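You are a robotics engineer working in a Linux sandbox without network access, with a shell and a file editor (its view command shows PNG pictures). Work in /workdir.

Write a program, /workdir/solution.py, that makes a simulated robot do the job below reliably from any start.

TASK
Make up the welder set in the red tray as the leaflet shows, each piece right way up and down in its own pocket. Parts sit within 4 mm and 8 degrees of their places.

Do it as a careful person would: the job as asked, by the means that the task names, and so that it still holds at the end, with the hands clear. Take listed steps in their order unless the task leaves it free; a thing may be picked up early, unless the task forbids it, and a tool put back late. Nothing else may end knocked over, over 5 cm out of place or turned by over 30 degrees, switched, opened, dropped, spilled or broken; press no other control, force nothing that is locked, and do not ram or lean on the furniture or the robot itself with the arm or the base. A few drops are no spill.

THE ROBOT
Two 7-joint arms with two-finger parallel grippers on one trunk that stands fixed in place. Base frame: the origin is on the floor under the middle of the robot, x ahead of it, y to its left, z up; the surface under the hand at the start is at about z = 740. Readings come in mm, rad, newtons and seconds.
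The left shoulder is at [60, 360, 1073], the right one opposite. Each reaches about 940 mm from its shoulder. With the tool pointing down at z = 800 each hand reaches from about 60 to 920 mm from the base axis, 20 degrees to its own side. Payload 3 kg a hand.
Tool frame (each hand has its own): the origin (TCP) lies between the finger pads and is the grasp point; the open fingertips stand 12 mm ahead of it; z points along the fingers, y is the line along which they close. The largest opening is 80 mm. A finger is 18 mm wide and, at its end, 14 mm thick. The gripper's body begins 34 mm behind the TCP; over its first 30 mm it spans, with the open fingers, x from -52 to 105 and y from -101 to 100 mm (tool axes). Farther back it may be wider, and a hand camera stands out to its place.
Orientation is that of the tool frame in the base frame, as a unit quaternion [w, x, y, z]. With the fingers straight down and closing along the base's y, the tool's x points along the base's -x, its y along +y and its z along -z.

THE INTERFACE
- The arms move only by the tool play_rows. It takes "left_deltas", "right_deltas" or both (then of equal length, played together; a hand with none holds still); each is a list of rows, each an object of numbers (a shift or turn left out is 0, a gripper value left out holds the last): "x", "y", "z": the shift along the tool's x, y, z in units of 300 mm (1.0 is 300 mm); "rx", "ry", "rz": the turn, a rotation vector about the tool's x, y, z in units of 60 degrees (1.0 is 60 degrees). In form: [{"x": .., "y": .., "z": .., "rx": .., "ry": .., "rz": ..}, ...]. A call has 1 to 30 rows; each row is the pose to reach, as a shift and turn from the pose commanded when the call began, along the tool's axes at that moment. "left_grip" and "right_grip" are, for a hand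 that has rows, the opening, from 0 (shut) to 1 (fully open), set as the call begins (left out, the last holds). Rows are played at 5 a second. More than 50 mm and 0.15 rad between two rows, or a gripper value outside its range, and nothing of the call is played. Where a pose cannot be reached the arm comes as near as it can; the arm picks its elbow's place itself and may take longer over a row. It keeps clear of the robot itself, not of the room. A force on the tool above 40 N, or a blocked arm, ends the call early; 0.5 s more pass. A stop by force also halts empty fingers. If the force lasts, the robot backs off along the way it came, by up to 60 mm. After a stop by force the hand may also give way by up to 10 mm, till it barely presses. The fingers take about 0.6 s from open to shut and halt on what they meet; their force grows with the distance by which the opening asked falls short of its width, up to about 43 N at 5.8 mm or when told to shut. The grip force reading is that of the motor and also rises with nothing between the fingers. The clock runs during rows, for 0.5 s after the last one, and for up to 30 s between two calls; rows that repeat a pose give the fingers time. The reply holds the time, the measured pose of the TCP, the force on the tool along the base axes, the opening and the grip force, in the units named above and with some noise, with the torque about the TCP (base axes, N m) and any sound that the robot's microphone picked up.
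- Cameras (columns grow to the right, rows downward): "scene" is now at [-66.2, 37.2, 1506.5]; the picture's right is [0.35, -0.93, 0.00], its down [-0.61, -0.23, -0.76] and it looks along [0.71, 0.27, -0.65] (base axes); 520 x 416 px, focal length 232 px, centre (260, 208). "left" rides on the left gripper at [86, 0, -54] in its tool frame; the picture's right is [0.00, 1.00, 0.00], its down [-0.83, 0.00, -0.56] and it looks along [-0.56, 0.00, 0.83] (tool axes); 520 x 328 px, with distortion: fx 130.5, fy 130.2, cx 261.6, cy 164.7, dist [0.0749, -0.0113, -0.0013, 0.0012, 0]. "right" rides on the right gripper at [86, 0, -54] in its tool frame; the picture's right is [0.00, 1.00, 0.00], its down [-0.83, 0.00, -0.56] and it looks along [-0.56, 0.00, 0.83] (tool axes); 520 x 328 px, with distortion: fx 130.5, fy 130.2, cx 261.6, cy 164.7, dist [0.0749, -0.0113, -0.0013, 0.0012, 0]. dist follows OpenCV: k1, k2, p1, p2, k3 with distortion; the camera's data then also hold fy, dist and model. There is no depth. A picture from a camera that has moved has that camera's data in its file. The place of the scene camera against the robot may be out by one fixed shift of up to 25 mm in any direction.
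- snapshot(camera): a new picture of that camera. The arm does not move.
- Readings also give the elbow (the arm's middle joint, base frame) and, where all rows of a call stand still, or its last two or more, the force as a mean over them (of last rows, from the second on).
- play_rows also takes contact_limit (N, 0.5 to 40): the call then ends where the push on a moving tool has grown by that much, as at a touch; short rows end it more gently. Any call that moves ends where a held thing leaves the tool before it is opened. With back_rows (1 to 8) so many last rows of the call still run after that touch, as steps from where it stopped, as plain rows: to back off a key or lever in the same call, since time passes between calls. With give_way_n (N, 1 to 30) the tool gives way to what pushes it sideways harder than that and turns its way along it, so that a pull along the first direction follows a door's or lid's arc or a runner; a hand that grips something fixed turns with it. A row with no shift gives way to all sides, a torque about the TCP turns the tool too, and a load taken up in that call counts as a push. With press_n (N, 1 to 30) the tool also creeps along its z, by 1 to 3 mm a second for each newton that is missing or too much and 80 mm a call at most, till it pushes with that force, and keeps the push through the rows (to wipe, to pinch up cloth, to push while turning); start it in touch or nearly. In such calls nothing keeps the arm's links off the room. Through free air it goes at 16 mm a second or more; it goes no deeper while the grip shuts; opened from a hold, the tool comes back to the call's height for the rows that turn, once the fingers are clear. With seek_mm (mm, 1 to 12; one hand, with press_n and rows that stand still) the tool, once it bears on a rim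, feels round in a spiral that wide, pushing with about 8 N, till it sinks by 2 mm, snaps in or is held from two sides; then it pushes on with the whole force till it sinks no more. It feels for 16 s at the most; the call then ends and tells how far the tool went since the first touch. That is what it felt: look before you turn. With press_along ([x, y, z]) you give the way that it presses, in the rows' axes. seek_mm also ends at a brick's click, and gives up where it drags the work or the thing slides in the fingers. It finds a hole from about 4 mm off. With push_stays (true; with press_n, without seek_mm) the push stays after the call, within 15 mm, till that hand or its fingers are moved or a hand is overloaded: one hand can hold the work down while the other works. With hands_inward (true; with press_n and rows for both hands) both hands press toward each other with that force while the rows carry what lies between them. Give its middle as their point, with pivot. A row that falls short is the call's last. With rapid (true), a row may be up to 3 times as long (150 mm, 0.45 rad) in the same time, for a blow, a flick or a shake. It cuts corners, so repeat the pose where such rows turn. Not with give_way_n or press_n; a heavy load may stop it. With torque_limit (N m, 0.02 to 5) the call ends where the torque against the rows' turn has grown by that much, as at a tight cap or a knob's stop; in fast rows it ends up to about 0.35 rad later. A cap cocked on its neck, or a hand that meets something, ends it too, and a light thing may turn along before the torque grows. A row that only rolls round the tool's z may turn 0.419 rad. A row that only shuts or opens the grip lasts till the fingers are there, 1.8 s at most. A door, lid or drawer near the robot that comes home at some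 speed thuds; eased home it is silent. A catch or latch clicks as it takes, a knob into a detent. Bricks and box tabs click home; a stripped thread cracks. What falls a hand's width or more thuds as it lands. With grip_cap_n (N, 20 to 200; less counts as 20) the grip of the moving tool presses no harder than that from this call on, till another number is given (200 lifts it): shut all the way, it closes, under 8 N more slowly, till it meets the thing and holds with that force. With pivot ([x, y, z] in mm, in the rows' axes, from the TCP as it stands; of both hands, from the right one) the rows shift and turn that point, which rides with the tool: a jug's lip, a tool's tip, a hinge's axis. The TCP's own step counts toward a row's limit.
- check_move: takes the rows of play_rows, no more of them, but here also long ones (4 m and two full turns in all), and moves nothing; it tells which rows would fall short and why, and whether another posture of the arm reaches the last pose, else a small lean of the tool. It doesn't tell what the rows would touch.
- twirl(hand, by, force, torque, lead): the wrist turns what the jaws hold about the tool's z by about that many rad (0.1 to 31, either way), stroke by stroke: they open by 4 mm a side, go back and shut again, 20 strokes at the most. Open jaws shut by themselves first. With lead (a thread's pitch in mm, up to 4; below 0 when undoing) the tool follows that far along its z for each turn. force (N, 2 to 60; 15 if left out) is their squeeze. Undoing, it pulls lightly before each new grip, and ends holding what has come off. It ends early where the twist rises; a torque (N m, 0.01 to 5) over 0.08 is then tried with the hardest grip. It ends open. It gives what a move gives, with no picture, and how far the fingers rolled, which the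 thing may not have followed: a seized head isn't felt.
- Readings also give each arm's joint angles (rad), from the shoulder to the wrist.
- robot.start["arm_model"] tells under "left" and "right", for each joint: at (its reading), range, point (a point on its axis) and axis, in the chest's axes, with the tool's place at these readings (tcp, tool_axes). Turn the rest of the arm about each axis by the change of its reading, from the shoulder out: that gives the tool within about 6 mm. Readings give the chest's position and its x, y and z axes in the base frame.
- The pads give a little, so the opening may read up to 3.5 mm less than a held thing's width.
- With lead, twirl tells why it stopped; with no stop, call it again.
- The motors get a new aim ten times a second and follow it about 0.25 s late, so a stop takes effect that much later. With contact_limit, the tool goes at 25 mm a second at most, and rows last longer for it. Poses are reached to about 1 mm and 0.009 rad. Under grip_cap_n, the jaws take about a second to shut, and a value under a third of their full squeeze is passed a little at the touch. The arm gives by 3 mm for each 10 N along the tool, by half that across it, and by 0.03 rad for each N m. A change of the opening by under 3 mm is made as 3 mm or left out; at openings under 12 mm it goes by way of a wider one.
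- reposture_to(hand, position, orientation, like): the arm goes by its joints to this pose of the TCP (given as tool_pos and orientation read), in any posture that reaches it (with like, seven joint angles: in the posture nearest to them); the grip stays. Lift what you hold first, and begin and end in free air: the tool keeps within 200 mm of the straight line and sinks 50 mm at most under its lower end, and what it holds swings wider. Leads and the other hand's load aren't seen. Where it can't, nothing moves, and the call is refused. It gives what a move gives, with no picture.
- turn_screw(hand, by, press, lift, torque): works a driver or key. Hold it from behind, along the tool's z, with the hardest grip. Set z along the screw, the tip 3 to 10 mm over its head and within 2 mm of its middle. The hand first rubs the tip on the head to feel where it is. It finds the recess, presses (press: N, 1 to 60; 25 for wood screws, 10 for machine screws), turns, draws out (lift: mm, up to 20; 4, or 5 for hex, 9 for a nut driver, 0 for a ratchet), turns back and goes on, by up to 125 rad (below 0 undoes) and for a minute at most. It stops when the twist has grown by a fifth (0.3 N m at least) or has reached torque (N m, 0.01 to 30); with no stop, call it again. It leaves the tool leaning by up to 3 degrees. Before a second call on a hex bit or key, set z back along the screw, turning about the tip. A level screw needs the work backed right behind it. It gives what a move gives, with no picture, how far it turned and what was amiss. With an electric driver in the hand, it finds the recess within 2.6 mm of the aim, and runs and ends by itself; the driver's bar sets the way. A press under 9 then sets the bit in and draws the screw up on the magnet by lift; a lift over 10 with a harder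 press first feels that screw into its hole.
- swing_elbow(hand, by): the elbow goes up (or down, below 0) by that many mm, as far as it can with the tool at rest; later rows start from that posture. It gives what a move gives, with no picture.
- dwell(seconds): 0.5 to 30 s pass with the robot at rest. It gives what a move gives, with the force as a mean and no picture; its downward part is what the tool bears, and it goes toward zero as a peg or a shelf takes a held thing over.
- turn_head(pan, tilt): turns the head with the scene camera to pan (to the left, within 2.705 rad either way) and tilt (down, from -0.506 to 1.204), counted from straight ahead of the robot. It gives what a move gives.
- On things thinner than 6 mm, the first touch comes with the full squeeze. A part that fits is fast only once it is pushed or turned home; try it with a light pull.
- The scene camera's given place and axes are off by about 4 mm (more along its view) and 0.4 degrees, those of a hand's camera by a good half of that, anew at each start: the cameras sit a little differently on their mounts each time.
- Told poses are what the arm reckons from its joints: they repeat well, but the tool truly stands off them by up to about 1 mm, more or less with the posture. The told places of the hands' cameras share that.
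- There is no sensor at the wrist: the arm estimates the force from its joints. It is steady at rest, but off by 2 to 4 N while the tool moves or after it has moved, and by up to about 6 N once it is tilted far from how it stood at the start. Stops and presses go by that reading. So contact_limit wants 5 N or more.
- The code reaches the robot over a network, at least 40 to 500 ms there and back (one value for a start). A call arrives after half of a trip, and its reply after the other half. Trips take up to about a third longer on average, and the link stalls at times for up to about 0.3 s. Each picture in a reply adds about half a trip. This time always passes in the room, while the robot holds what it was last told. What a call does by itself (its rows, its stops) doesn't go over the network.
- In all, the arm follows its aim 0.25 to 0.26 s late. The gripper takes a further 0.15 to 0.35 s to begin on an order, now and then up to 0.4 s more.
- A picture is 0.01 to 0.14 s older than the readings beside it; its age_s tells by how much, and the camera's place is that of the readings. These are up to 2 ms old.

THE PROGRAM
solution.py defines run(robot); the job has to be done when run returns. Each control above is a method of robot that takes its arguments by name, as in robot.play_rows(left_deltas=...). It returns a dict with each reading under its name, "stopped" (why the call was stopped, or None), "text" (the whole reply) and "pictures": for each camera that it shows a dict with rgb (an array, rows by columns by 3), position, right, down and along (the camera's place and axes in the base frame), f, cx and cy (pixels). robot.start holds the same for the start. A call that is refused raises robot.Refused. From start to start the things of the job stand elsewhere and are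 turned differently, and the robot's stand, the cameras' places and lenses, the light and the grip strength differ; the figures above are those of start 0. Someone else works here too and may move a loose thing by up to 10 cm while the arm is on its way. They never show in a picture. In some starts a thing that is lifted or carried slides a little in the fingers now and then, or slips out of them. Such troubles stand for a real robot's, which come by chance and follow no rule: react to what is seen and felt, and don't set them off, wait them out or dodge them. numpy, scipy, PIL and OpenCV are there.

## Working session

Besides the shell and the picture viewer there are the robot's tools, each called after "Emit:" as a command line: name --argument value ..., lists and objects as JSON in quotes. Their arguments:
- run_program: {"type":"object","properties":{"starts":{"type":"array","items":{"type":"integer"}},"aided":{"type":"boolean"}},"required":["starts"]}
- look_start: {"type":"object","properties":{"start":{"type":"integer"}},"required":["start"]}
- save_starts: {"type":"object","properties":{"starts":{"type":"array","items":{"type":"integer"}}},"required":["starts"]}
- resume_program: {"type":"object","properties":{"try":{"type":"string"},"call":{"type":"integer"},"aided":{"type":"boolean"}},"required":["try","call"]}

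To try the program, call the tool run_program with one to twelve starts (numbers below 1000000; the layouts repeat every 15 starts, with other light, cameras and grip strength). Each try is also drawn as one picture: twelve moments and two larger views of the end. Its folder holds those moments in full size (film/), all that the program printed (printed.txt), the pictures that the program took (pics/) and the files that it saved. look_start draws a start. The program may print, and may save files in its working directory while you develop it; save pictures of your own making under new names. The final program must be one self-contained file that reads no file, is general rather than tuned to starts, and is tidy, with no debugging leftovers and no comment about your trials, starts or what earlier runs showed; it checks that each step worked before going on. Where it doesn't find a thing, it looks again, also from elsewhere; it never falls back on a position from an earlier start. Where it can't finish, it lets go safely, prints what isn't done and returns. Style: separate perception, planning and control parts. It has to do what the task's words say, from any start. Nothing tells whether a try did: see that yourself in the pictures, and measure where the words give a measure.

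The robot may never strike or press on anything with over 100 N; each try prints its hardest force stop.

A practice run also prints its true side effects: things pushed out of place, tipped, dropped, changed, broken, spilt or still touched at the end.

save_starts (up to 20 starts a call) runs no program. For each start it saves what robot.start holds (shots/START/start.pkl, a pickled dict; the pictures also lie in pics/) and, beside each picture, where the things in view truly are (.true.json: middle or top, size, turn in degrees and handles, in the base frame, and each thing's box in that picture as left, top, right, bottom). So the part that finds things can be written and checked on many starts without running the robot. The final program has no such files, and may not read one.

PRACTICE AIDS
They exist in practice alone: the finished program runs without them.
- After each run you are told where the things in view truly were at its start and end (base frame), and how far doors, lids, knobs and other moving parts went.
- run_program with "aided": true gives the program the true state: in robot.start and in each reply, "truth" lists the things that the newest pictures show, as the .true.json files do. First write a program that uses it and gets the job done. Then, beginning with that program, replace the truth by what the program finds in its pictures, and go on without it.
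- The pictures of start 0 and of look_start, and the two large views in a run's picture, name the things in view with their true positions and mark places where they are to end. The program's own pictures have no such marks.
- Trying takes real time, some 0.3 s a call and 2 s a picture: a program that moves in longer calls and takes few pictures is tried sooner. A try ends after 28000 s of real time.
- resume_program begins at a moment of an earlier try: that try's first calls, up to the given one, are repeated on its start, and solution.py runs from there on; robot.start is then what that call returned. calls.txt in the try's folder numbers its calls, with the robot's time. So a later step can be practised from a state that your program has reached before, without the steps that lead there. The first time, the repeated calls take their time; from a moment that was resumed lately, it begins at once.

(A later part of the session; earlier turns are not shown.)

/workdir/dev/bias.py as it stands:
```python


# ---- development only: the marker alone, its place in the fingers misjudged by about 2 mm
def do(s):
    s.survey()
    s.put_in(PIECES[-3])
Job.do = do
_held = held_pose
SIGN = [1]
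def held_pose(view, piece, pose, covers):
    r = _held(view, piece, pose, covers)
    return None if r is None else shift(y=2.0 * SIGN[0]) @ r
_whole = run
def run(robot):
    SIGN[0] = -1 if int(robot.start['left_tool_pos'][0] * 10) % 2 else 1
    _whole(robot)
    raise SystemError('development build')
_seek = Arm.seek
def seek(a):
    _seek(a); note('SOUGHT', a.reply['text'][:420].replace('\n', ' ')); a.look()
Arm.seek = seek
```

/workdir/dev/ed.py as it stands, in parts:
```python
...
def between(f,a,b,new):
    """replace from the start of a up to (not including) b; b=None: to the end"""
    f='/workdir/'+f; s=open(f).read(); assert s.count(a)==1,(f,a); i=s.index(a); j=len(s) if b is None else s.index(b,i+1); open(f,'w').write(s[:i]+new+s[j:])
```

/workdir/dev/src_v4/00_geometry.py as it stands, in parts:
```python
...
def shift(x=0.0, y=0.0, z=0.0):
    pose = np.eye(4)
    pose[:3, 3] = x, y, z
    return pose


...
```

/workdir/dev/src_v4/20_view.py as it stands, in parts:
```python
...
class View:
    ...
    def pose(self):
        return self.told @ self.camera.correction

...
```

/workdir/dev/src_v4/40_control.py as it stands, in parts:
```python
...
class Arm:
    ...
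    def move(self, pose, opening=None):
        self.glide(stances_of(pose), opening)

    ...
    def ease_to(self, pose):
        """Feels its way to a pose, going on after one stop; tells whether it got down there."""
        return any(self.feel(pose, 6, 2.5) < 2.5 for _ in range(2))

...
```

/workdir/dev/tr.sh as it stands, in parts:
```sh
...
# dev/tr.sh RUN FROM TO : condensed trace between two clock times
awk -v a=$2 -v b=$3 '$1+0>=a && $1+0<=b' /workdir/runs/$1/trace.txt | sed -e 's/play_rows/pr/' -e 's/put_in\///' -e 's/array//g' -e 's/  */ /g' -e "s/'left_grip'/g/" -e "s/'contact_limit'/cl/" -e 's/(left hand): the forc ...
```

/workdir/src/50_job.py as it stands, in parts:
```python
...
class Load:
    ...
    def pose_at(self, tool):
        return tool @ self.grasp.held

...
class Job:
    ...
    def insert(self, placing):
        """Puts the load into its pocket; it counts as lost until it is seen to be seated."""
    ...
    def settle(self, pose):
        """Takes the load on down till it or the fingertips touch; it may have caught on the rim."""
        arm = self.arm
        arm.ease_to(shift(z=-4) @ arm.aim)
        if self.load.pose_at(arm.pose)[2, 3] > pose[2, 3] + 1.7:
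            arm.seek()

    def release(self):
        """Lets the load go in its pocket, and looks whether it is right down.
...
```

Emit:
run_program --starts '[76,78,80,82,85,86]' --aided true

```text
start 76: the program crashed; ended at 142 s after 59 calls; force stops 0; side effects: none; picture: runs/033_start76/film.png
truly, at the start (base frame, mm): moulded set tray middle [627.0, 384.0, 752.0], turned -88.0 degrees; twenty millimetre socket die middle [385.0, 115.0, 754.0], turned -64.0 degrees; twenty millimetre spigot die middle [682.0, 157.0, 755.0], turned 177.0 degrees; twenty-five millimetre socket die middle [414.0, 505.0, 755.0], turned -95.0 degrees; twenty-five millimetre spigot die middle [753.0, 109.0, 756.0], turned -71.0 degrees; thirty-two millimetre socket die middle [425.0, 326.0, 756.0], turned -114.0 degrees; thirty-two millimetre spigot die middle [594.0, 94.0, 757.0], turned 169.0 degrees; forty millimetre socket die middle [380.0, 241.0, 758.0], turned -68.0 degrees; forty millimetre spigot die middle [879.0, 110.0, 759.0], turned -114.0 degrees; tested pipe welder middle [615.0, 663.0, 768.0], turned 1.0 degrees; welder stand middle [627.0, 820.0, 759.0], turned -165.0 degrees; wax marker middle [454.0, 884.0, 748.0], turned 71.0 degrees; round tape measure middle [315.0, 543.0, 751.0], turned -56.0 degrees; ceramic spacer middle [500.0, -45.0, 752.0], turned -90.0 degrees; ceramic spacer middle [552.0, -45.0, 752.0], turned -90.0 degrees; short spacer middle [605.0, -30.0, 747.0], turned -90.0 degrees
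truly, at the end (base frame, mm): moulded set tray middle [627.0, 384.0, 752.0], turned -88.0 degrees; twenty millimetre socket die middle [385.0, 115.0, 754.0], turned -64.0 degrees; twenty millimetre spigot die middle [682.0, 157.0, 755.0], turned 177.0 degrees; twenty-five millimetre socket die middle [414.0, 505.0, 755.0], turned -95.0 degrees; twenty-five millimetre spigot die middle [753.0, 109.0, 756.0], turned -71.0 degrees; thirty-two millimetre socket die middle [425.0, 326.0, 756.0], turned -114.0 degrees; thirty-two millimetre spigot die middle [594.0, 94.0, 757.0], turned 169.0 degrees; forty millimetre socket die middle [380.0, 241.0, 758.0], turned -68.0 degrees; forty millimetre spigot die middle [879.0, 110.0, 759.0], turned -114.0 degrees; tested pipe welder middle [615.0, 663.0, 768.0], turned 1.0 degrees; welder stand middle [627.0, 820.0, 759.0], turned -165.0 degrees; wax marker middle [569.0, 232.0, 765.0], turned 92.0 degrees; round tape measure middle [315.0, 543.0, 751.0], turned -56.0 degrees; short spacer middle [605.0, -30.0, 747.0], turned -90.0 degrees; ceramic spacer middle [552.0, -45.0, 752.0], turned -90.0 degrees; short spacer middle [657.0, -30.0, 747.0], turned -90.0 degrees
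142 Not done: 20 mm socket die, 25 mm socket die, 32 mm socket die, 40 mm socket die, 20 mm spigot die, 25 mm spigot die, 32 mm spigot die, 40 mm spigot die, tape measure, welder stand, pipe welder.
Traceback (most recent call last):
  File "solution.py", line 2181, in run
    raise SystemError('development build')
SystemError: development build

start 78: the program crashed; ended at 165 s after 60 calls; force stops 0; side effects: none; picture: runs/033_start78/film.png
truly, at the start (base frame, mm): moulded set tray middle [616.0, 384.0, 752.0], turned -84.0 degrees; twenty millimetre socket die middle [624.0, 127.0, 754.0], turned 46.0 degrees; twenty millimetre spigot die middle [770.0, 7.0, 755.0], turned 81.0 degrees; twenty-five millimetre socket die middle [435.0, 144.0, 755.0], turned 53.0 degrees; twenty-five millimetre spigot die middle [687.0, 117.0, 756.0], turned -83.0 degrees; thirty-two millimetre socket die middle [679.0, 41.0, 756.0], turned -166.0 degrees; thirty-two millimetre spigot die middle [347.0, 116.0, 757.0], turned 76.0 degrees; forty millimetre socket die middle [517.0, 94.0, 758.0], turned -157.0 degrees; forty millimetre spigot die middle [541.0, -17.0, 759.0], turned 48.0 degrees; tested pipe welder middle [620.0, 630.0, 768.0], turned 0.0 degrees; welder stand middle [570.0, 756.0, 759.0], turned -18.0 degrees; wax marker middle [657.0, 858.0, 748.0], turned -76.0 degrees; round tape measure middle [403.0, 485.0, 751.0], turned 62.0 degrees; short spacer middle [657.0, -80.0, 747.0], turned -90.0 degrees; cartridge heater middle [675.0, -144.0, 776.0], turned -90.0 degrees; short spacer middle [605.0, -80.0, 747.0], turned -90.0 degrees
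truly, at the end (base frame, mm): moulded set tray middle [611.0, 389.0, 752.0], turned -85.0 degrees; twenty millimetre socket die middle [624.0, 127.0, 754.0], turned 46.0 degrees; twenty millimetre spigot die middle [770.0, 7.0, 755.0], turned 81.0 degrees; twenty-five millimetre socket die middle [435.0, 144.0, 755.0], turned 53.0 degrees; twenty-five millimetre spigot die middle [687.0, 117.0, 756.0], turned -83.0 degrees; thirty-two millimetre socket die middle [679.0, 41.0, 756.0], turned -166.0 degrees; thirty-two millimetre spigot die middle [347.0, 116.0, 757.0], turned 76.0 degrees; forty millimetre socket die middle [517.0, 94.0, 758.0], turned -157.0 degrees; forty millimetre spigot die middle [541.0, -17.0, 759.0], turned 48.0 degrees; tested pipe welder middle [620.0, 630.0, 768.0], turned 0.0 degrees; welder stand middle [570.0, 756.0, 759.0], turned -18.0 degrees; wax marker middle [561.0, 235.0, 765.0], turned -84.0 degrees; round tape measure middle [403.0, 485.0, 751.0], turned 62.0 degrees; leaflet middle [877.0, 377.0, 873.0], turned -91.0 degrees; short spacer middle [605.0, -80.0, 747.0], turned -90.0 degrees; ceramic spacer middle [552.0, -95.0, 752.0], turned -90.0 degrees
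165 Not done: 20 mm socket die, 25 mm socket die, 32 mm socket die, 40 mm socket die, 20 mm spigot die, 25 mm spigot die, 32 mm spigot die, 40 mm spigot die, tape measure, welder stand, pipe welder.
Traceback (most recent call last):
  File "solution.py", line 2181, in run
    raise SystemError('development build')
SystemError: development build

start 80: the program crashed; ended at 136 s after 55 calls; force stops 0; side effects: none; picture: runs/033_start80/film.png
truly, at the start (base frame, mm): moulded set tray middle [619.0, 361.0, 752.0], turned -84.0 degrees; twenty millimetre socket die middle [584.0, 94.0, 754.0], turned 68.0 degrees; twenty millimetre spigot die middle [415.0, 227.0, 755.0], turned 131.0 degrees; twenty-five millimetre socket die middle [355.0, 313.0, 755.0], turned 121.0 degrees; twenty-five millimetre spigot die middle [833.0, 76.0, 756.0], turned 101.0 degrees; thirty-two millimetre socket die middle [600.0, 27.0, 756.0], turned 105.0 degrees; thirty-two millimetre spigot die middle [452.0, 71.0, 757.0], turned 113.0 degrees; forty millimetre socket die middle [694.0, 140.0, 758.0], turned 0.0 degrees; forty millimetre spigot die middle [710.0, 66.0, 759.0], turned -20.0 degrees; tested pipe welder middle [609.0, 630.0, 768.0], turned 7.0 degrees; welder stand middle [576.0, 778.0, 759.0], turned -28.0 degrees; wax marker middle [712.0, 787.0, 748.0], turned 151.0 degrees; round tape measure middle [382.0, 577.0, 751.0], turned 118.0 degrees; ceramic spacer middle [552.0, -95.0, 752.0], turned -90.0 degrees; ceramic spacer middle [500.0, -95.0, 752.0], turned -90.0 degrees; short spacer middle [605.0, -80.0, 747.0], turned -90.0 degrees
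truly, at the end (base frame, mm): moulded set tray middle [619.0, 361.0, 752.0], turned -84.0 degrees; twenty millimetre socket die middle [584.0, 94.0, 754.0], turned 68.0 degrees; twenty millimetre spigot die middle [415.0, 227.0, 755.0], turned 131.0 degrees; twenty-five millimetre socket die middle [355.0, 313.0, 755.0], turned 121.0 degrees; twenty-five millimetre spigot die middle [833.0, 76.0, 756.0], turned 101.0 degrees; thirty-two millimetre socket die middle [600.0, 27.0, 756.0], turned 105.0 degrees; thirty-two millimetre spigot die middle [452.0, 71.0, 757.0], turned 113.0 degrees; forty millimetre socket die middle [694.0, 140.0, 758.0], turned 0.0 degrees; forty millimetre spigot die middle [710.0, 66.0, 759.0], turned -20.0 degrees; tested pipe welder middle [609.0, 630.0, 768.0], turned 7.0 degrees; welder stand middle [576.0, 778.0, 759.0], turned -28.0 degrees; wax marker middle [575.0, 207.0, 765.0], turned 96.0 degrees; round tape measure middle [382.0, 577.0, 751.0], turned 118.0 degrees; short spacer middle [605.0, -80.0, 747.0], turned -90.0 degrees; leaflet middle [874.0, 369.0, 873.0], turned -90.0 degrees; ceramic spacer middle [552.0, -95.0, 752.0], turned -90.0 degrees
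136 Not done: 20 mm socket die, 25 mm socket die, 32 mm socket die, 40 mm socket die, 20 mm spigot die, 25 mm spigot die, 32 mm spigot die, 40 mm spigot die, tape measure, welder stand, pipe welder.
Traceback (most recent call last):
  File "solution.py", line 2181, in run
    raise SystemError('development build')
SystemError: development build

start 82: the program crashed; ended at 141 s after 58 calls; force stops 1, the hardest at 40 N; side effects: none; picture: runs/033_start82/film.png
truly, at the start (base frame, mm): moulded set tray middle [540.0, 411.0, 752.0], turned -170.0 degrees; twenty millimetre socket die middle [555.0, 134.0, 754.0], turned 141.0 degrees; twenty millimetre spigot die middle [613.0, 36.0, 755.0], turned -142.0 degrees; twenty-five millimetre socket die middle [625.0, 151.0, 755.0], turned -14.0 degrees; twenty-five millimetre spigot die middle [347.0, 152.0, 756.0], turned -111.0 degrees; thirty-two millimetre socket die middle [715.0, -11.0, 756.0], turned 125.0 degrees; thirty-two millimetre spigot die middle [519.0, -46.0, 757.0], turned 21.0 degrees; forty millimetre socket die middle [865.0, 62.0, 758.0], turned 4.0 degrees; forty millimetre spigot die middle [552.0, 215.0, 759.0], turned -165.0 degrees; tested pipe welder middle [711.0, 773.0, 768.0], turned -101.0 degrees; welder stand middle [293.0, 671.0, 759.0], turned -21.0 degrees; wax marker middle [425.0, 738.0, 748.0], turned -120.0 degrees; round tape measure middle [291.0, 510.0, 751.0], turned -165.0 degrees; short spacer middle [605.0, -80.0, 747.0], turned -90.0 degrees; cartridge heater middle [675.0, -144.0, 776.0], turned -90.0 degrees; short spacer middle [657.0, -80.0, 747.0], turned -90.0 degrees
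truly, at the end (base frame, mm): moulded set tray middle [540.0, 410.0, 752.0], turned -169.0 degrees; twenty millimetre socket die middle [555.0, 134.0, 754.0], turned 141.0 degrees; twenty millimetre spigot die middle [613.0, 36.0, 755.0], turned -142.0 degrees; twenty-five millimetre socket die middle [625.0, 151.0, 755.0], turned -14.0 degrees; twenty-five millimetre spigot die middle [347.0, 152.0, 756.0], turned -111.0 degrees; thirty-two millimetre socket die middle [715.0, -11.0, 756.0], turned 125.0 degrees; thirty-two millimetre spigot die middle [519.0, -46.0, 757.0], turned 21.0 degrees; forty millimetre socket die middle [865.0, 62.0, 758.0], turned 4.0 degrees; forty millimetre spigot die middle [552.0, 215.0, 759.0], turned -165.0 degrees; tested pipe welder middle [711.0, 773.0, 768.0], turned -101.0 degrees; welder stand middle [293.0, 671.0, 759.0], turned -21.0 degrees; wax marker middle [383.0, 443.0, 765.0], turned -169.0 degrees; round tape measure middle [291.0, 510.0, 751.0], turned -165.0 degrees; mounting flange middle [515.0, -655.0, 747.0], turned -90.0 degrees; heat shield middle [510.0, -225.0, 747.0], turned -90.0 degrees
141 Not done: 20 mm socket die, 25 mm socket die, 32 mm socket die, 40 mm socket die, 20 mm spigot die, 25 mm spigot die, 32 mm spigot die, 40 mm spigot die, tape measure, welder stand, pipe welder.
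Traceback (most recent call last):
  File "solution.py", line 2181, in run
    raise SystemError('development build')
SystemError: development build

start 85: the program crashed; ended at 140 s after 58 calls; force stops 1, the hardest at 40 N; side effects: none; picture: runs/033_start85/film.png
truly, at the start (base frame, mm): moulded set tray middle [627.0, 347.0, 752.0], turned -93.0 degrees; twenty millimetre socket die middle [294.0, 96.0, 754.0], turned -34.0 degrees; twenty millimetre spigot die middle [495.0, 17.0, 755.0], turned 73.0 degrees; twenty-five millimetre socket die middle [410.0, 102.0, 755.0], turned 172.0 degrees; twenty-five millimetre spigot die middle [424.0, 209.0, 756.0], turned 74.0 degrees; thirty-two millimetre socket die middle [681.0, 115.0, 756.0], turned 16.0 degrees; thirty-two millimetre spigot die middle [537.0, 76.0, 757.0], turned 10.0 degrees; forty millimetre socket die middle [853.0, 19.0, 758.0], turned -142.0 degrees; forty millimetre spigot die middle [622.0, 5.0, 759.0], turned 123.0 degrees; tested pipe welder middle [606.0, 601.0, 768.0], turned 1.0 degrees; welder stand middle [799.0, 706.0, 759.0], turned -77.0 degrees; wax marker middle [495.0, 733.0, 748.0], turned -28.0 degrees; round tape measure middle [400.0, 614.0, 751.0], turned -8.0 degrees; ceramic spacer middle [500.0, -95.0, 752.0], turned -90.0 degrees; ceramic spacer middle [552.0, -95.0, 752.0], turned -90.0 degrees; short spacer middle [605.0, -80.0, 747.0], turned -90.0 degrees
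truly, at the end (base frame, mm): moulded set tray middle [626.0, 347.0, 752.0], turned -93.0 degrees; twenty millimetre socket die middle [294.0, 96.0, 754.0], turned -34.0 degrees; twenty millimetre spigot die middle [495.0, 17.0, 755.0], turned 73.0 degrees; twenty-five millimetre socket die middle [410.0, 102.0, 755.0], turned 172.0 degrees; twenty-five millimetre spigot die middle [424.0, 209.0, 756.0], turned 74.0 degrees; thirty-two millimetre socket die middle [681.0, 115.0, 756.0], turned 16.0 degrees; thirty-two millimetre spigot die middle [537.0, 76.0, 757.0], turned 10.0 degrees; forty millimetre socket die middle [853.0, 19.0, 758.0], turned -142.0 degrees; forty millimetre spigot die middle [622.0, 5.0, 759.0], turned 123.0 degrees; tested pipe welder middle [606.0, 601.0, 768.0], turned 1.0 degrees; welder stand middle [799.0, 706.0, 759.0], turned -77.0 degrees; wax marker middle [557.0, 202.0, 765.0], turned -93.0 degrees; round tape measure middle [400.0, 614.0, 751.0], turned -8.0 degrees; short spacer middle [605.0, -80.0, 747.0], turned -90.0 degrees; ceramic spacer middle [552.0, -95.0, 752.0], turned -90.0 degrees; ceramic spacer middle [500.0, -95.0, 752.0], turned -90.0 degrees
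140 Not done: 20 mm socket die, 25 mm socket die, 32 mm socket die, 40 mm socket die, 20 mm spigot die, 25 mm spigot die, 32 mm spigot die, 40 mm spigot die, tape measure, welder stand, pipe welder.
Traceback (most recent call last):
  File "solution.py", line 2181, in run
    raise SystemError('development build')
SystemError: development build

start 86: the program crashed; ended at 175 s after 76 calls; force stops 1, the hardest at 40 N; side effects: none; picture: runs/033_start86/film.png
truly, at the start (base frame, mm): moulded set tray middle [627.0, 346.0, 752.0], turned -93.0 degrees; twenty millimetre socket die middle [664.0, 116.0, 754.0], turned 104.0 degrees; twenty millimetre spigot die middle [351.0, 151.0, 755.0], turned -34.0 degrees; twenty-five millimetre socket die middle [520.0, 39.0, 755.0], turned 33.0 degrees; twenty-five millimetre spigot die middle [775.0, 108.0, 756.0], turned 153.0 degrees; thirty-two millimetre socket die middle [780.0, -11.0, 756.0], turned 134.0 degrees; thirty-two millimetre spigot die middle [448.0, 194.0, 757.0], turned -28.0 degrees; forty millimetre socket die middle [533.0, -43.0, 758.0], turned 5.0 degrees; forty millimetre spigot die middle [411.0, 105.0, 759.0], turned -95.0 degrees; tested pipe welder middle [598.0, 619.0, 768.0], turned -179.0 degrees; welder stand middle [520.0, 829.0, 759.0], turned 17.0 degrees; wax marker middle [781.0, 809.0, 748.0], turned 4.0 degrees; round tape measure middle [398.0, 445.0, 751.0], turned -149.0 degrees; short spacer middle [605.0, -80.0, 747.0], turned -90.0 degrees; ceramic spacer middle [552.0, -95.0, 752.0], turned -90.0 degrees; ceramic spacer middle [500.0, -95.0, 752.0], turned -90.0 degrees
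truly, at the end (base frame, mm): moulded set tray middle [627.0, 346.0, 752.0], turned -93.0 degrees; twenty millimetre socket die middle [664.0, 116.0, 754.0], turned 104.0 degrees; twenty millimetre spigot die middle [351.0, 151.0, 755.0], turned -34.0 degrees; twenty-five millimetre socket die middle [520.0, 39.0, 755.0], turned 33.0 degrees; twenty-five millimetre spigot die middle [775.0, 108.0, 756.0], turned 153.0 degrees; thirty-two millimetre socket die middle [780.0, -11.0, 756.0], turned 134.0 degrees; thirty-two millimetre spigot die middle [448.0, 194.0, 757.0], turned -28.0 degrees; forty millimetre socket die middle [533.0, -43.0, 758.0], turned 5.0 degrees; forty millimetre spigot die middle [411.0, 105.0, 759.0], turned -95.0 degrees; tested pipe welder middle [598.0, 619.0, 768.0], turned -179.0 degrees; welder stand middle [520.0, 829.0, 759.0], turned 17.0 degrees; wax marker middle [556.0, 200.0, 765.0], turned 87.0 degrees; round tape measure middle [398.0, 445.0, 751.0], turned -149.0 degrees; short spacer middle [605.0, -80.0, 747.0], turned -90.0 degrees; ceramic spacer middle [552.0, -95.0, 752.0], turned -90.0 degrees; ceramic spacer middle [500.0, -95.0, 752.0], turned -90.0 degrees
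175 Not done: 20 mm socket die, 25 mm socket die, 32 mm socket die, 40 mm socket die, 20 mm spigot die, 25 mm spigot die, 32 mm spigot die, 40 mm spigot die, tape measure, welder stand, pipe welder.
Traceback (most recent call last):
  File "solution.py", line 2181, in run
    raise SystemError('development build')
SystemError: development build
```

```bash
cd /workdir; for s in 76 78 80 82 85 86; do echo "== $s"; awk '/insert\/release\/check_load/{f=1} /look_around/{if(f){print; exit}} f' runs/033_start$s/trace.txt | sed -e 's/play_rows/pr/' -e 's/put_in\///' -e 's/array//g' -e 's/  */ /g' -e "s/'left_grip'/g/" -e "s/'contact_limit'/cl/" -e 's/(left hand): the force on the tool changed by as much as was asked.*/TOUCH/' -e 's/ M \[[^]]*\]//' -e 's/ J \[[^]]*\]//' -e "s/'press_along': \[[^]]*\]//" | grep -v -e "fit " -e dwell | cut -c1-330; grep -h "its limit" runs/033_start$s/trace.txt | cut -c1-100; done
```

```text
== 76
 106.4 look 14 insert/release/check_load ([572.0, 231.0, 769.0], 92.0, 1, 'in tool', ([-1.8, -1.2, 10.2]))
 106.4 pr 2 {cl: 6} [570.9 232.8 778.4] [ 1.9 -0.2 0.2] F [1.5, -0.6, 1.0] o 15.2 stopped in row 2 TOUCH
 109.1 pr 2 {cl: 6} [570.8 232.8 778.4] [ 1.9 -0.2 0.2] F [1.2, -0.9, 0.9] o 15.2 stopped in row 2 TOUCH
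 111.3 pr 3 {'press_n': 7, 'seek_mm': 4, } [568.2 233.3 776.1] [ 1.9 0.5 -0.4] F [2.5, -0.7, 1.2] o 15.2 stopped in row 3 (left hand): it sank and bears again, or is held from two sides; the commanded pose is now the measured one
 119.6 SOUGHT clock: 119.6 left_tool_pos: [568.3, 233.1, 776.2] left_orientation: [0.003, -0.017, 1.0, 0.004] left_contact_force: [2.0, -0.9, 0.3] left_mean force: [2.03, -0.52, 0.97] left_moment: [0.11, 0.12, 0.05] left_opening: 15.2 left_finger_force: 31.1 left_joint angles: [0.208, 0.492, 0.03, 2.288, -0.066, 0.358, 0.333] le
 119.6 look 15 insert/release/settle ([569.0, 232.0, 766.0], 92.0, 1, 'in tool', ([-0.6, -1.2, 10.2]))
 119.6 pr 1 {g: 0.315} [568.3 233.1 776.2] [ 1.9 0.5 -0.4] F [2.1, -0.5, 0.6] o 25.4 
 121.0 pr 3 {} [568.1 233.2 805.7] [ 1.9 0.5 -0.4] F [0.7, -1.6, -1.8] o 25.4 
 122.2 pr 2 {} [567.9 233.2 825. ] [ 1.9 0.5 -0.4] F [2.2, -0.4, -0.1] o 25.4 
 123.7 pr 12 {g: 1.0} [569. 233.8 850.2] [51.4 0.2 -0.1] F [2.0, 0.9, 0.1] o 80.0 
 126.7 look 16 insert/release/look_around ([569.0, 232.0, 765.0], 92.0, 0, 'in tool', ([ 1.6, -1.4, 85.2]))
== 78
 119.0 look 14 insert/release/check_load ([570.0, 232.0, 769.0], -84.0, 0, 'in tool', ([1. , 0.9, 9.6]))
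 119.0 pr 2 {cl: 6} [571.5 230.7 777.8] [ 6. -0.2 -0.1] F [2.4, -3.0, 1.1] o 15.6 stopped in row 2 TOUCH
 122.1 pr 2 {cl: 6} [571.4 230.7 777.9] [ 6.1 -0.2 -0.1] F [1.6, -1.6, 1.3] o 15.6 stopped in row 2 TOUCH
 124.7 pr 3 {'press_n': 7, 'seek_mm': 4, } [562.7 234. 776.9] [ 6.2 -0. -0.5] F [-1.5, -4.9, 9.5] o 15.6 
 141.2 SOUGHT clock: 141.2 left_tool_pos: [562.7, 234.0, 776.9] left_orientation: [0.004, -0.054, 0.999, 0.0] left_contact_force: [-1.5, -4.9, 9.5] left_mean force: [0.7, -1.19, 6.21] left_moment: [0.15, -0.27, -0.08] left_opening: 15.6 left_finger_force: 27.6 left_joint angles: [0.354, 0.483, -0.093, 2.309, 0.117, 0.347, 0.272]
 141.2 look 15 insert/release/settle ([561.0, 235.0, 767.0], -84.0, 0, 'in tool', ([1.7, 1.2, 9.9]))
 141.2 pr 1 {g: 0.32} [562.6 234. 777. ] [ 6.2 -0. -0.5] F [-0.4, -2.5, -0.8] o 25.8 
 143.2 pr 2 {} [562.1 235.3 802.4] [ 7.1 -0. -0.3] F [0.1, -1.1, -2.1] o 25.8 
 144.3 pr 2 {} [561.4 235. 823.7] [ 7. -0. -0.3] F [1.0, -2.1, -1.1] o 25.8 
 146.1 pr 10 {g: 1.0} [570. 228.9 850.1] [50.4 0.3 0. ] F [0.0, -1.7, -1.6] o 79.8 
 148.8 look 16 insert/release/look_around ([561.0, 235.0, 765.0], -84.0, 0, 'in tool', ([ 1. , 10.4, 85.1]))
== 80
 108.6 look 14 insert/release/check_load ([574.0, 208.0, 769.0], 96.0, 0, 'in tool', ([0.8, 0. , 9.9]))
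 108.6 pr 2 {cl: 6} [574.7 207.2 778.3] [6.3 0.2 0.2] F [0.1, 0.4, 0.8] o 15.4 stopped in row 2 TOUCH
 111.4 pr 2 {cl: 6} [574.8 206.7 776.3] [ 6.7 0.2 -0.1] F [0.5, 0.8, 1.0] o 15.4 stopped in row 2 TOUCH
 113.9 pr 1 {g: 0.3175} [575. 208.2 776.3] [ 6.5 0.1 -0.2] F [0.4, 1.9, 1.1] o 25.3 
 115.2 pr 3 {} [574.4 207.5 806.5] [ 6.5 0.1 -0.2] F [-0.5, 0.9, 0.6] o 25.3 
 116.5 pr 2 {} [574.8 207.5 824.8] [ 6.5 0.1 -0.2] F [-1.0, 0.6, 0.0] o 25.3 
 118.0 pr 10 {g: 1.0} [572.2 205.2 850.7] [48.4 -0.1 -0.3] F [0.0, 0.2, -0.9] o 80.0 
 120.7 look 15 insert/release/look_around ([575.0, 207.0, 765.0], 96.0, 0, 'in tool', ([-2.7, -0.7, 85.7]))
== 82
 106.1 look 14 insert/release/check_load ([385.0, 444.0, 769.0], -170.0, 0, 'in tool', ([ 0.6, 0.2, 10. ]))
 106.1 pr 2 {cl: 6} [384.9 443.5 778.8] [-79.9 0.1 0.1] F [-0.8, -1.0, -0.2] o 15.5 stopped in row 2 TOUCH
 108.9 pr 2 {cl: 6} [384.9 443.2 778.7] [-80. 0.1 0.1] F [-0.7, -1.9, 0.5] o 15.5 stopped in row 2 TOUCH
 111.2 pr 3 {'press_n': 7, 'seek_mm': 4, } [381.3 443.1 776.5] [-79.9 -0.1 -0.1] F [-2.3, -0.6, 4.5] o 15.5 stopped in row 3 (left hand): the force on the tool passed its limit at 40 N (the readings are from after the stop); the commanded pose is now the measured one
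 117.0 SOUGHT clock: 117.0 left_tool_pos: [383.1, 443.1, 776.6] left_orientation: [0.0, 0.642, 0.767, -0.001] left_contact_force: [-0.9, -0.2, -1.1] left_mean force: [-0.93, 0.09, 0.54] left_moment: [-0.17, 0.16, 0.0] left_opening: 15.5 left_finger_force: 32.3 left_joint angles: [-0.585, 0.232, 0.18, 2.854, -0.599, 0.073, -1.208
 117.0 look 15 insert/release/settle ([383.0, 443.0, 766.0], -169.0, 1, 'in tool', ([-0.1, -0.1, 10.6]))
 117.0 pr 1 {g: 0.31875} [383.2 443.1 776.6] [-79.9 -0.2 0. ] F [0.3, 0.6, -0.9] o 25.5 
 118.3 pr 3 {} [383.7 443. 805.4] [-79.9 -0.2 0. ] F [0.0, -0.7, -2.1] o 25.5 
 119.6 pr 2 {} [383.2 443.3 822.9] [-79.9 -0.2 0. ] F [0.1, 0.2, -1.5] o 25.5 
 121.2 pr 16 {g: 1.0} [383. 445.2 850. ] [-149.9 0.4 0. ] F [-0.1, 1.1, -1.3] o 79.9 
 125.1 look 16 insert/release/look_around ([383.0, 443.0, 765.0], -169.0, 0, 'in tool', ([-1.1, 1.4, 85. ]))
  111.2     play_rows 3 {'press_n': 7, 'seek_mm': 4, 'press_along': [-0.0012839254727630832, -0.0015
== 85
 107.4 look 14 insert/release/check_load ([558.0, 205.0, 769.0], -93.0, 0, 'in tool', ([1. , 0.4, 9.8]))
 107.4 pr 2 {cl: 6} [559. 204.3 778.5] [-3.3 -0.2 0.3] F [-1.5, -0.6, 0.4] o 15.2 stopped in row 2 TOUCH
 110.0 pr 2 {cl: 6} [559.4 203.6 777.9] [-3.3 -0.2 0.3] F [-1.1, -0.2, -1.4] o 15.2 stopped in row 2 TOUCH
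 112.4 pr 3 {'press_n': 7, 'seek_mm': 4, } [556.5 201.4 776.1] [-2.9 -0. 0.1] F [-1.4, -0.1, -0.8] o 15.2 stopped in row 3 (left hand): the force on the tool passed its limit at 40 N (the readings are from after the stop); the commanded pose is now the measured one
 118.3 SOUGHT clock: 118.3 left_tool_pos: [558.2, 202.2, 776.1] left_orientation: [0.0, 0.025, 1.0, 0.001] left_contact_force: [-2.0, -0.4, 2.5] left_mean force: [-1.72, -0.63, 0.49] left_moment: [-0.02, 0.03, 0.12] left_opening: 15.4 left_finger_force: 38.9 left_joint angles: [0.517, 0.499, -0.18, 2.285, 0.234, 0.374, 0.091] le
 118.3 look 15 insert/release/settle ([557.0, 202.0, 766.0], -93.0, 1, 'in tool', ([ 1.2, -0.3, 10.1]))
 118.3 pr 1 {g: 0.3175} [558.2 202.2 776.2] [-2.9 0.1 0. ] F [-0.8, -0.8, -1.1] o 25.3 
 119.5 pr 3 {} [557.9 202.4 805.4] [-2.9 0.1 0. ] F [-1.1, -1.3, -1.2] o 25.3 
 120.7 pr 2 {} [557.3 202.4 823. ] [-2.9 0.1 0. ] F [0.7, -0.4, -2.9] o 25.3 
 122.3 pr 12 {g: 1.0} [557.1 202.6 850. ] [47.5 -0.2 -0.2] F [0.1, 0.5, -1.7] o 80.1 
 125.3 look 16 insert/release/look_around ([557.0, 202.0, 765.0], -93.0, 0, 'in tool', ([ 0.8, -0. , 85. ]))
  112.4     play_rows 3 {'press_n': 7, 'seek_mm': 4, 'press_along': [-0.005872350528932021, 0.004168
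== 86
 142.7 look 18 insert/release/check_load ([557.0, 199.0, 768.0], 87.0, 0, 'in tool', ([ 1.3, 0.4, 10.6]))
 142.7 pr 2 {cl: 6} [558.1 198.8 778.3] [-3.3 -0. 0.2] F [1.2, -1.4, -0.2] o 15.4 stopped in row 2 TOUCH
 145.2 pr 2 {cl: 6} [558.9 199.1 777.9] [-3.4 0.1 0. ] F [0.0, -0.2, 1.6] o 15.4 stopped in row 2 TOUCH
 147.4 pr 3 {'press_n': 7, 'seek_mm': 4, } [555.4 200.5 776.3] [-3. 0. -0.1] F [-0.2, 0.3, 1.8] o 15.4 stopped in row 3 (left hand): the force on the tool passed its limit at 40 N (the readings are from after the stop); the commanded pose is now the measured one
 153.3 SOUGHT clock: 153.3 left_tool_pos: [557.2, 200.1, 776.2] left_orientation: [0.002, 0.026, 1.0, 0.0] left_contact_force: [0.9, 0.3, -0.3] left_mean force: [-0.5, -0.13, 2.84] left_moment: [-0.02, 0.21, -0.03] left_opening: 15.4 left_finger_force: 35.7 left_joint angles: [0.202, 0.49, 0.093, 2.292, -0.127, 0.358, 0.351] lef
 153.3 look 19 insert/release/settle ([556.0, 200.0, 766.0], 87.0, 1, 'in tool', ([ 1.2, -0.2, 10.2]))
 153.3 pr 1 {g: 0.3175} [557.1 200.1 776.3] [-3. 0. -0.2] F [-0.4, 1.2, 1.0] o 25.3 
 154.4 pr 2 {} [557. 200.2 805.8] [-3. 0. -0.2] F [-0.3, -0.1, 0.4] o 25.3 
 155.4 pr 2 {} [557.1 199.7 823.1] [-3. 0. -0.2] F [-0.3, -0.9, 1.1] o 25.3 
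 157.0 pr 12 {g: 1.0} [557.9 199.8 850.3] [47.3 -0.2 0.2] F [0.7, -0.6, 0.4] o 79.6 
 159.9 look 20 insert/release/look_around ([556.0, 200.0, 765.0], 87.0, 0, 'in tool', ([ 0.8, 1.8, 85.3]))
  147.4     play_rows 3 {'press_n': 7, 'seek_mm': 4, 'press_along': [-6.137785088975772e-05, -0.0019
```

```bash
cd /workdir; python3 - <<'E'
import sys; sys.path.insert(0,'dev')
from ed import *
between('src/50_job.py','    def settle(self, pose):','    def release(self):','''    def settle(self, pose):
        """Takes the load on down till it or the fingertips touch, stepping aside off a rim."""
        arm, start = self.arm, self.arm.aim
        for aside in (1.6, -1.6, 0, None):
            arm.ease_to(shift(z=-4) @ arm.aim)
            if aside is None or self.load.pose_at(arm.pose)[2, 3] < pose[2, 3] + 2:
                return
            arm.move(start @ shift(y=aside))

''')
E
awk 'length>100' src/*.py; dev/build.sh dev/hook.py dev/bias.py
```

```text
2187 solution.py
```

Emit:
run_program --starts '[76,78,82,85,86]' --aided true

```text
start 76: the program crashed; ended at 136 s after 56 calls; force stops 0; side effects: none; picture: runs/034_start76/film.png
truly, at the start (base frame, mm): moulded set tray middle [627.0, 384.0, 752.0], turned -88.0 degrees; twenty millimetre socket die middle [385.0, 115.0, 754.0], turned -64.0 degrees; twenty millimetre spigot die middle [682.0, 157.0, 755.0], turned 177.0 degrees; twenty-five millimetre socket die middle [414.0, 505.0, 755.0], turned -95.0 degrees; twenty-five millimetre spigot die middle [753.0, 109.0, 756.0], turned -71.0 degrees; thirty-two millimetre socket die middle [425.0, 326.0, 756.0], turned -114.0 degrees; thirty-two millimetre spigot die middle [594.0, 94.0, 757.0], turned 169.0 degrees; forty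 millimetre socket die middle [380.0, 241.0, 758.0], turned -68.0 degrees; forty millimetre spigot die middle [879.0, 110.0, 759.0], turned -114.0 degrees; tested pipe welder middle [615.0, 663.0, 768.0], turned 1.0 degrees; welder stand middle [627.0, 820.0, 759.0], turned -165.0 degrees; wax marker middle [454.0, 884.0, 748.0], turned 71.0 degrees; round tape measure middle [315.0, 543.0, 751.0], turned -56.0 degrees; ceramic spacer middle [500.0, -45.0, 752.0], turned -90.0 degrees; ceramic spacer middle [552.0, -45.0, 752.0], turned -90.0 degrees; short spacer middle [605.0, -30.0, 747.0], turned -90.0 degrees
truly, at the end (base frame, mm): moulded set tray middle [628.0, 384.0, 752.0], turned -88.0 degrees; twenty millimetre socket die middle [385.0, 115.0, 754.0], turned -64.0 degrees; twenty millimetre spigot die middle [682.0, 157.0, 755.0], turned 177.0 degrees; twenty-five millimetre socket die middle [414.0, 505.0, 755.0], turned -95.0 degrees; twenty-five millimetre spigot die middle [753.0, 109.0, 756.0], turned -71.0 degrees; thirty-two millimetre socket die middle [425.0, 326.0, 756.0], turned -114.0 degrees; thirty-two millimetre spigot die middle [594.0, 94.0, 757.0], turned 169.0 degrees; forty millimetre socket die middle [380.0, 241.0, 758.0], turned -68.0 degrees; forty millimetre spigot die middle [879.0, 110.0, 759.0], turned -114.0 degrees; tested pipe welder middle [615.0, 663.0, 768.0], turned 1.0 degrees; welder stand middle [627.0, 820.0, 759.0], turned -165.0 degrees; wax marker middle [572.0, 232.0, 765.0], turned 92.0 degrees; round tape measure middle [315.0, 543.0, 751.0], turned -56.0 degrees; short spacer middle [605.0, -30.0, 747.0], turned -90.0 degrees; ceramic spacer middle [552.0, -45.0, 752.0], turned -90.0 degrees; short spacer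 middle [657.0, -30.0, 747.0], turned -90.0 degrees
136 Not done: 20 mm socket die, 25 mm socket die, 32 mm socket die, 40 mm socket die, 20 mm spigot die, 25 mm spigot die, 32 mm spigot die, 40 mm spigot die, tape measure, welder stand, pipe welder.
Traceback (most recent call last):
  File "solution.py", line 2183, in run
    raise SystemError('development build')
SystemError: development build

start 78: the program crashed; ended at 156 s after 66 calls; force stops 0; side effects: none; picture: runs/034_start78/film.png
truly, at the start (base frame, mm): moulded set tray middle [616.0, 384.0, 752.0], turned -84.0 degrees; twenty millimetre socket die middle [624.0, 127.0, 754.0], turned 46.0 degrees; twenty millimetre spigot die middle [770.0, 7.0, 755.0], turned 81.0 degrees; twenty-five millimetre socket die middle [435.0, 144.0, 755.0], turned 53.0 degrees; twenty-five millimetre spigot die middle [687.0, 117.0, 756.0], turned -83.0 degrees; thirty-two millimetre socket die middle [679.0, 41.0, 756.0], turned -166.0 degrees; thirty-two millimetre spigot die middle [347.0, 116.0, 757.0], turned 76.0 degrees; forty millimetre socket die middle [517.0, 94.0, 758.0], turned -157.0 degrees; forty millimetre spigot die middle [541.0, -17.0, 759.0], turned 48.0 degrees; tested pipe welder middle [620.0, 630.0, 768.0], turned 0.0 degrees; welder stand middle [570.0, 756.0, 759.0], turned -18.0 degrees; wax marker middle [657.0, 858.0, 748.0], turned -76.0 degrees; round tape measure middle [403.0, 485.0, 751.0], turned 62.0 degrees; short spacer middle [657.0, -80.0, 747.0], turned -90.0 degrees; cartridge heater middle [675.0, -144.0, 776.0], turned -90.0 degrees; short spacer middle [605.0, -80.0, 747.0], turned -90.0 degrees
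truly, at the end (base frame, mm): moulded set tray middle [616.0, 385.0, 752.0], turned -84.0 degrees; twenty millimetre socket die middle [624.0, 127.0, 754.0], turned 46.0 degrees; twenty millimetre spigot die middle [770.0, 7.0, 755.0], turned 81.0 degrees; twenty-five millimetre socket die middle [435.0, 144.0, 755.0], turned 53.0 degrees; twenty-five millimetre spigot die middle [687.0, 117.0, 756.0], turned -83.0 degrees; thirty-two millimetre socket die middle [679.0, 41.0, 756.0], turned -166.0 degrees; thirty-two millimetre spigot die middle [347.0, 116.0, 757.0], turned 76.0 degrees; forty millimetre socket die middle [517.0, 94.0, 758.0], turned -157.0 degrees; forty millimetre spigot die middle [541.0, -17.0, 759.0], turned 48.0 degrees; tested pipe welder middle [620.0, 630.0, 768.0], turned 0.0 degrees; welder stand middle [570.0, 756.0, 759.0], turned -18.0 degrees; wax marker middle [571.0, 230.0, 765.0], turned -84.0 degrees; round tape measure middle [403.0, 485.0, 751.0], turned 62.0 degrees; leaflet middle [877.0, 377.0, 873.0], turned -91.0 degrees; short spacer middle [605.0, -80.0, 747.0], turned -90.0 degrees; short spacer middle [657.0, -80.0, 747.0], turned -90.0 degrees
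156 Not done: 20 mm socket die, 25 mm socket die, 32 mm socket die, 40 mm socket die, 20 mm spigot die, 25 mm spigot die, 32 mm spigot die, 40 mm spigot die, tape measure, welder stand, pipe welder.
Traceback (most recent call last):
  File "solution.py", line 2183, in run
    raise SystemError('development build')
SystemError: development build

start 82: the program crashed; ended at 201 s after 90 calls; force stops 0; side effects: none; picture: runs/034_start82/film.png
truly, at the start (base frame, mm): moulded set tray middle [540.0, 411.0, 752.0], turned -170.0 degrees; twenty millimetre socket die middle [555.0, 134.0, 754.0], turned 141.0 degrees; twenty millimetre spigot die middle [613.0, 36.0, 755.0], turned -142.0 degrees; twenty-five millimetre socket die middle [625.0, 151.0, 755.0], turned -14.0 degrees; twenty-five millimetre spigot die middle [347.0, 152.0, 756.0], turned -111.0 degrees; thirty-two millimetre socket die middle [715.0, -11.0, 756.0], turned 125.0 degrees; thirty-two millimetre spigot die middle [519.0, -46.0, 757.0], turned 21.0 degrees; forty millimetre socket die middle [865.0, 62.0, 758.0], turned 4.0 degrees; forty millimetre spigot die middle [552.0, 215.0, 759.0], turned -165.0 degrees; tested pipe welder middle [711.0, 773.0, 768.0], turned -101.0 degrees; welder stand middle [293.0, 671.0, 759.0], turned -21.0 degrees; wax marker middle [425.0, 738.0, 748.0], turned -120.0 degrees; round tape measure middle [291.0, 510.0, 751.0], turned -165.0 degrees; short spacer middle [605.0, -80.0, 747.0], turned -90.0 degrees; cartridge heater middle [675.0, -144.0, 776.0], turned -90.0 degrees; short spacer middle [657.0, -80.0, 747.0], turned -90.0 degrees
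truly, at the end (base frame, mm): moulded set tray middle [540.0, 410.0, 752.0], turned -169.0 degrees; twenty millimetre socket die middle [555.0, 134.0, 754.0], turned 141.0 degrees; twenty millimetre spigot die middle [613.0, 36.0, 755.0], turned -142.0 degrees; twenty-five millimetre socket die middle [625.0, 151.0, 755.0], turned -14.0 degrees; twenty-five millimetre spigot die middle [347.0, 152.0, 756.0], turned -111.0 degrees; thirty-two millimetre socket die middle [715.0, -11.0, 756.0], turned 125.0 degrees; thirty-two millimetre spigot die middle [519.0, -46.0, 757.0], turned 21.0 degrees; forty millimetre socket die middle [865.0, 62.0, 758.0], turned 4.0 degrees; forty millimetre spigot die middle [552.0, 215.0, 759.0], turned -165.0 degrees; tested pipe welder middle [711.0, 773.0, 768.0], turned -101.0 degrees; welder stand middle [293.0, 671.0, 759.0], turned -21.0 degrees; wax marker middle [383.0, 443.0, 766.0], turned -169.0 degrees; round tape measure middle [291.0, 510.0, 751.0], turned -165.0 degrees; mounting flange middle [515.0, -655.0, 747.0], turned -90.0 degrees; heat shield middle [510.0, -225.0, 747.0], turned -90.0 degrees
100 wax marker: it slipped out of the fingers.
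200 Not done: 20 mm socket die, 25 mm socket die, 32 mm socket die, 40 mm socket die, 20 mm spigot die, 25 mm spigot die, 32 mm spigot die, 40 mm spigot die, tape measure, welder stand, pipe welder.
Traceback (most recent call last):
  File "solution.py", line 2183, in run
    raise SystemError('development build')
SystemError: development build

start 85: the program crashed; ended at 153 s after 70 calls; force stops 0; side effects: none; picture: runs/034_start85/film.png
truly, at the start (base frame, mm): moulded set tray middle [627.0, 347.0, 752.0], turned -93.0 degrees; twenty millimetre socket die middle [294.0, 96.0, 754.0], turned -34.0 degrees; twenty millimetre spigot die middle [495.0, 17.0, 755.0], turned 73.0 degrees; twenty-five millimetre socket die middle [410.0, 102.0, 755.0], turned 172.0 degrees; twenty-five millimetre spigot die middle [424.0, 209.0, 756.0], turned 74.0 degrees; thirty-two millimetre socket die middle [681.0, 115.0, 756.0], turned 16.0 degrees; thirty-two millimetre spigot die middle [537.0, 76.0, 757.0], turned 10.0 degrees; forty millimetre socket die middle [853.0, 19.0, 758.0], turned -142.0 degrees; forty millimetre spigot die middle [622.0, 5.0, 759.0], turned 123.0 degrees; tested pipe welder middle [606.0, 601.0, 768.0], turned 1.0 degrees; welder stand middle [799.0, 706.0, 759.0], turned -77.0 degrees; wax marker middle [495.0, 733.0, 748.0], turned -28.0 degrees; round tape measure middle [400.0, 614.0, 751.0], turned -8.0 degrees; ceramic spacer middle [500.0, -95.0, 752.0], turned -90.0 degrees; ceramic spacer middle [552.0, -95.0, 752.0], turned -90.0 degrees; short spacer middle [605.0, -80.0, 747.0], turned -90.0 degrees
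truly, at the end (base frame, mm): moulded set tray middle [627.0, 347.0, 752.0], turned -93.0 degrees; twenty millimetre socket die middle [294.0, 96.0, 754.0], turned -34.0 degrees; twenty millimetre spigot die middle [495.0, 17.0, 755.0], turned 73.0 degrees; twenty-five millimetre socket die middle [410.0, 102.0, 755.0], turned 172.0 degrees; twenty-five millimetre spigot die middle [424.0, 209.0, 756.0], turned 74.0 degrees; thirty-two millimetre socket die middle [681.0, 115.0, 756.0], turned 16.0 degrees; thirty-two millimetre spigot die middle [537.0, 76.0, 757.0], turned 10.0 degrees; forty millimetre socket die middle [853.0, 19.0, 758.0], turned -142.0 degrees; forty millimetre spigot die middle [622.0, 5.0, 759.0], turned 123.0 degrees; tested pipe welder middle [606.0, 601.0, 768.0], turned 1.0 degrees; welder stand middle [799.0, 706.0, 759.0], turned -77.0 degrees; wax marker middle [559.0, 201.0, 766.0], turned -93.0 degrees; round tape measure middle [400.0, 614.0, 751.0], turned -8.0 degrees; short spacer middle [605.0, -80.0, 747.0], turned -90.0 degrees; ceramic spacer middle [552.0, -95.0, 752.0], turned -90.0 degrees; ceramic spacer middle [500.0, -95.0, 752.0], turned -90.0 degrees
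153 Not done: 20 mm socket die, 25 mm socket die, 32 mm socket die, 40 mm socket die, 20 mm spigot die, 25 mm spigot die, 32 mm spigot die, 40 mm spigot die, tape measure, welder stand, pipe welder.
Traceback (most recent call last):
  File "solution.py", line 2183, in run
    raise SystemError('development build')
SystemError: development build

start 86: the program crashed; ended at 173 s after 76 calls; force stops 0; side effects: none; picture: runs/034_start86/film.png
truly, at the start (base frame, mm): moulded set tray middle [627.0, 346.0, 752.0], turned -93.0 degrees; twenty millimetre socket die middle [664.0, 116.0, 754.0], turned 104.0 degrees; twenty millimetre spigot die middle [351.0, 151.0, 755.0], turned -34.0 degrees; twenty-five millimetre socket die middle [520.0, 39.0, 755.0], turned 33.0 degrees; twenty-five millimetre spigot die middle [775.0, 108.0, 756.0], turned 153.0 degrees; thirty-two millimetre socket die middle [780.0, -11.0, 756.0], turned 134.0 degrees; thirty-two millimetre spigot die middle [448.0, 194.0, 757.0], turned -28.0 degrees; forty millimetre socket die middle [533.0, -43.0, 758.0], turned 5.0 degrees; forty millimetre spigot die middle [411.0, 105.0, 759.0], turned -95.0 degrees; tested pipe welder middle [598.0, 619.0, 768.0], turned -179.0 degrees; welder stand middle [520.0, 829.0, 759.0], turned 17.0 degrees; wax marker middle [781.0, 809.0, 748.0], turned 4.0 degrees; round tape measure middle [398.0, 445.0, 751.0], turned -149.0 degrees; short spacer middle [605.0, -80.0, 747.0], turned -90.0 degrees; ceramic spacer middle [552.0, -95.0, 752.0], turned -90.0 degrees; ceramic spacer middle [500.0, -95.0, 752.0], turned -90.0 degrees
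truly, at the end (base frame, mm): moulded set tray middle [628.0, 346.0, 752.0], turned -93.0 degrees; twenty millimetre socket die middle [664.0, 116.0, 754.0], turned 104.0 degrees; twenty millimetre spigot die middle [351.0, 151.0, 755.0], turned -34.0 degrees; twenty-five millimetre socket die middle [520.0, 39.0, 755.0], turned 33.0 degrees; twenty-five millimetre spigot die middle [775.0, 108.0, 756.0], turned 153.0 degrees; thirty-two millimetre socket die middle [780.0, -11.0, 756.0], turned 134.0 degrees; thirty-two millimetre spigot die middle [448.0, 194.0, 757.0], turned -28.0 degrees; forty millimetre socket die middle [533.0, -43.0, 758.0], turned 5.0 degrees; forty millimetre spigot die middle [411.0, 105.0, 759.0], turned -95.0 degrees; tested pipe welder middle [598.0, 619.0, 768.0], turned -179.0 degrees; welder stand middle [520.0, 829.0, 759.0], turned 17.0 degrees; wax marker middle [558.0, 200.0, 765.0], turned 87.0 degrees; round tape measure middle [398.0, 445.0, 751.0], turned -149.0 degrees; short spacer middle [605.0, -80.0, 747.0], turned -90.0 degrees; ceramic spacer middle [552.0, -95.0, 752.0], turned -90.0 degrees; ceramic spacer middle [500.0, -95.0, 752.0], turned -90.0 degrees
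173 Not done: 20 mm socket die, 25 mm socket die, 32 mm socket die, 40 mm socket die, 20 mm spigot die, 25 mm spigot die, 32 mm spigot die, 40 mm spigot die, tape measure, welder stand, pipe welder.
Traceback (most recent call last):
  File "solution.py", line 2183, in run
    raise SystemError('development build')
SystemError: development build
```

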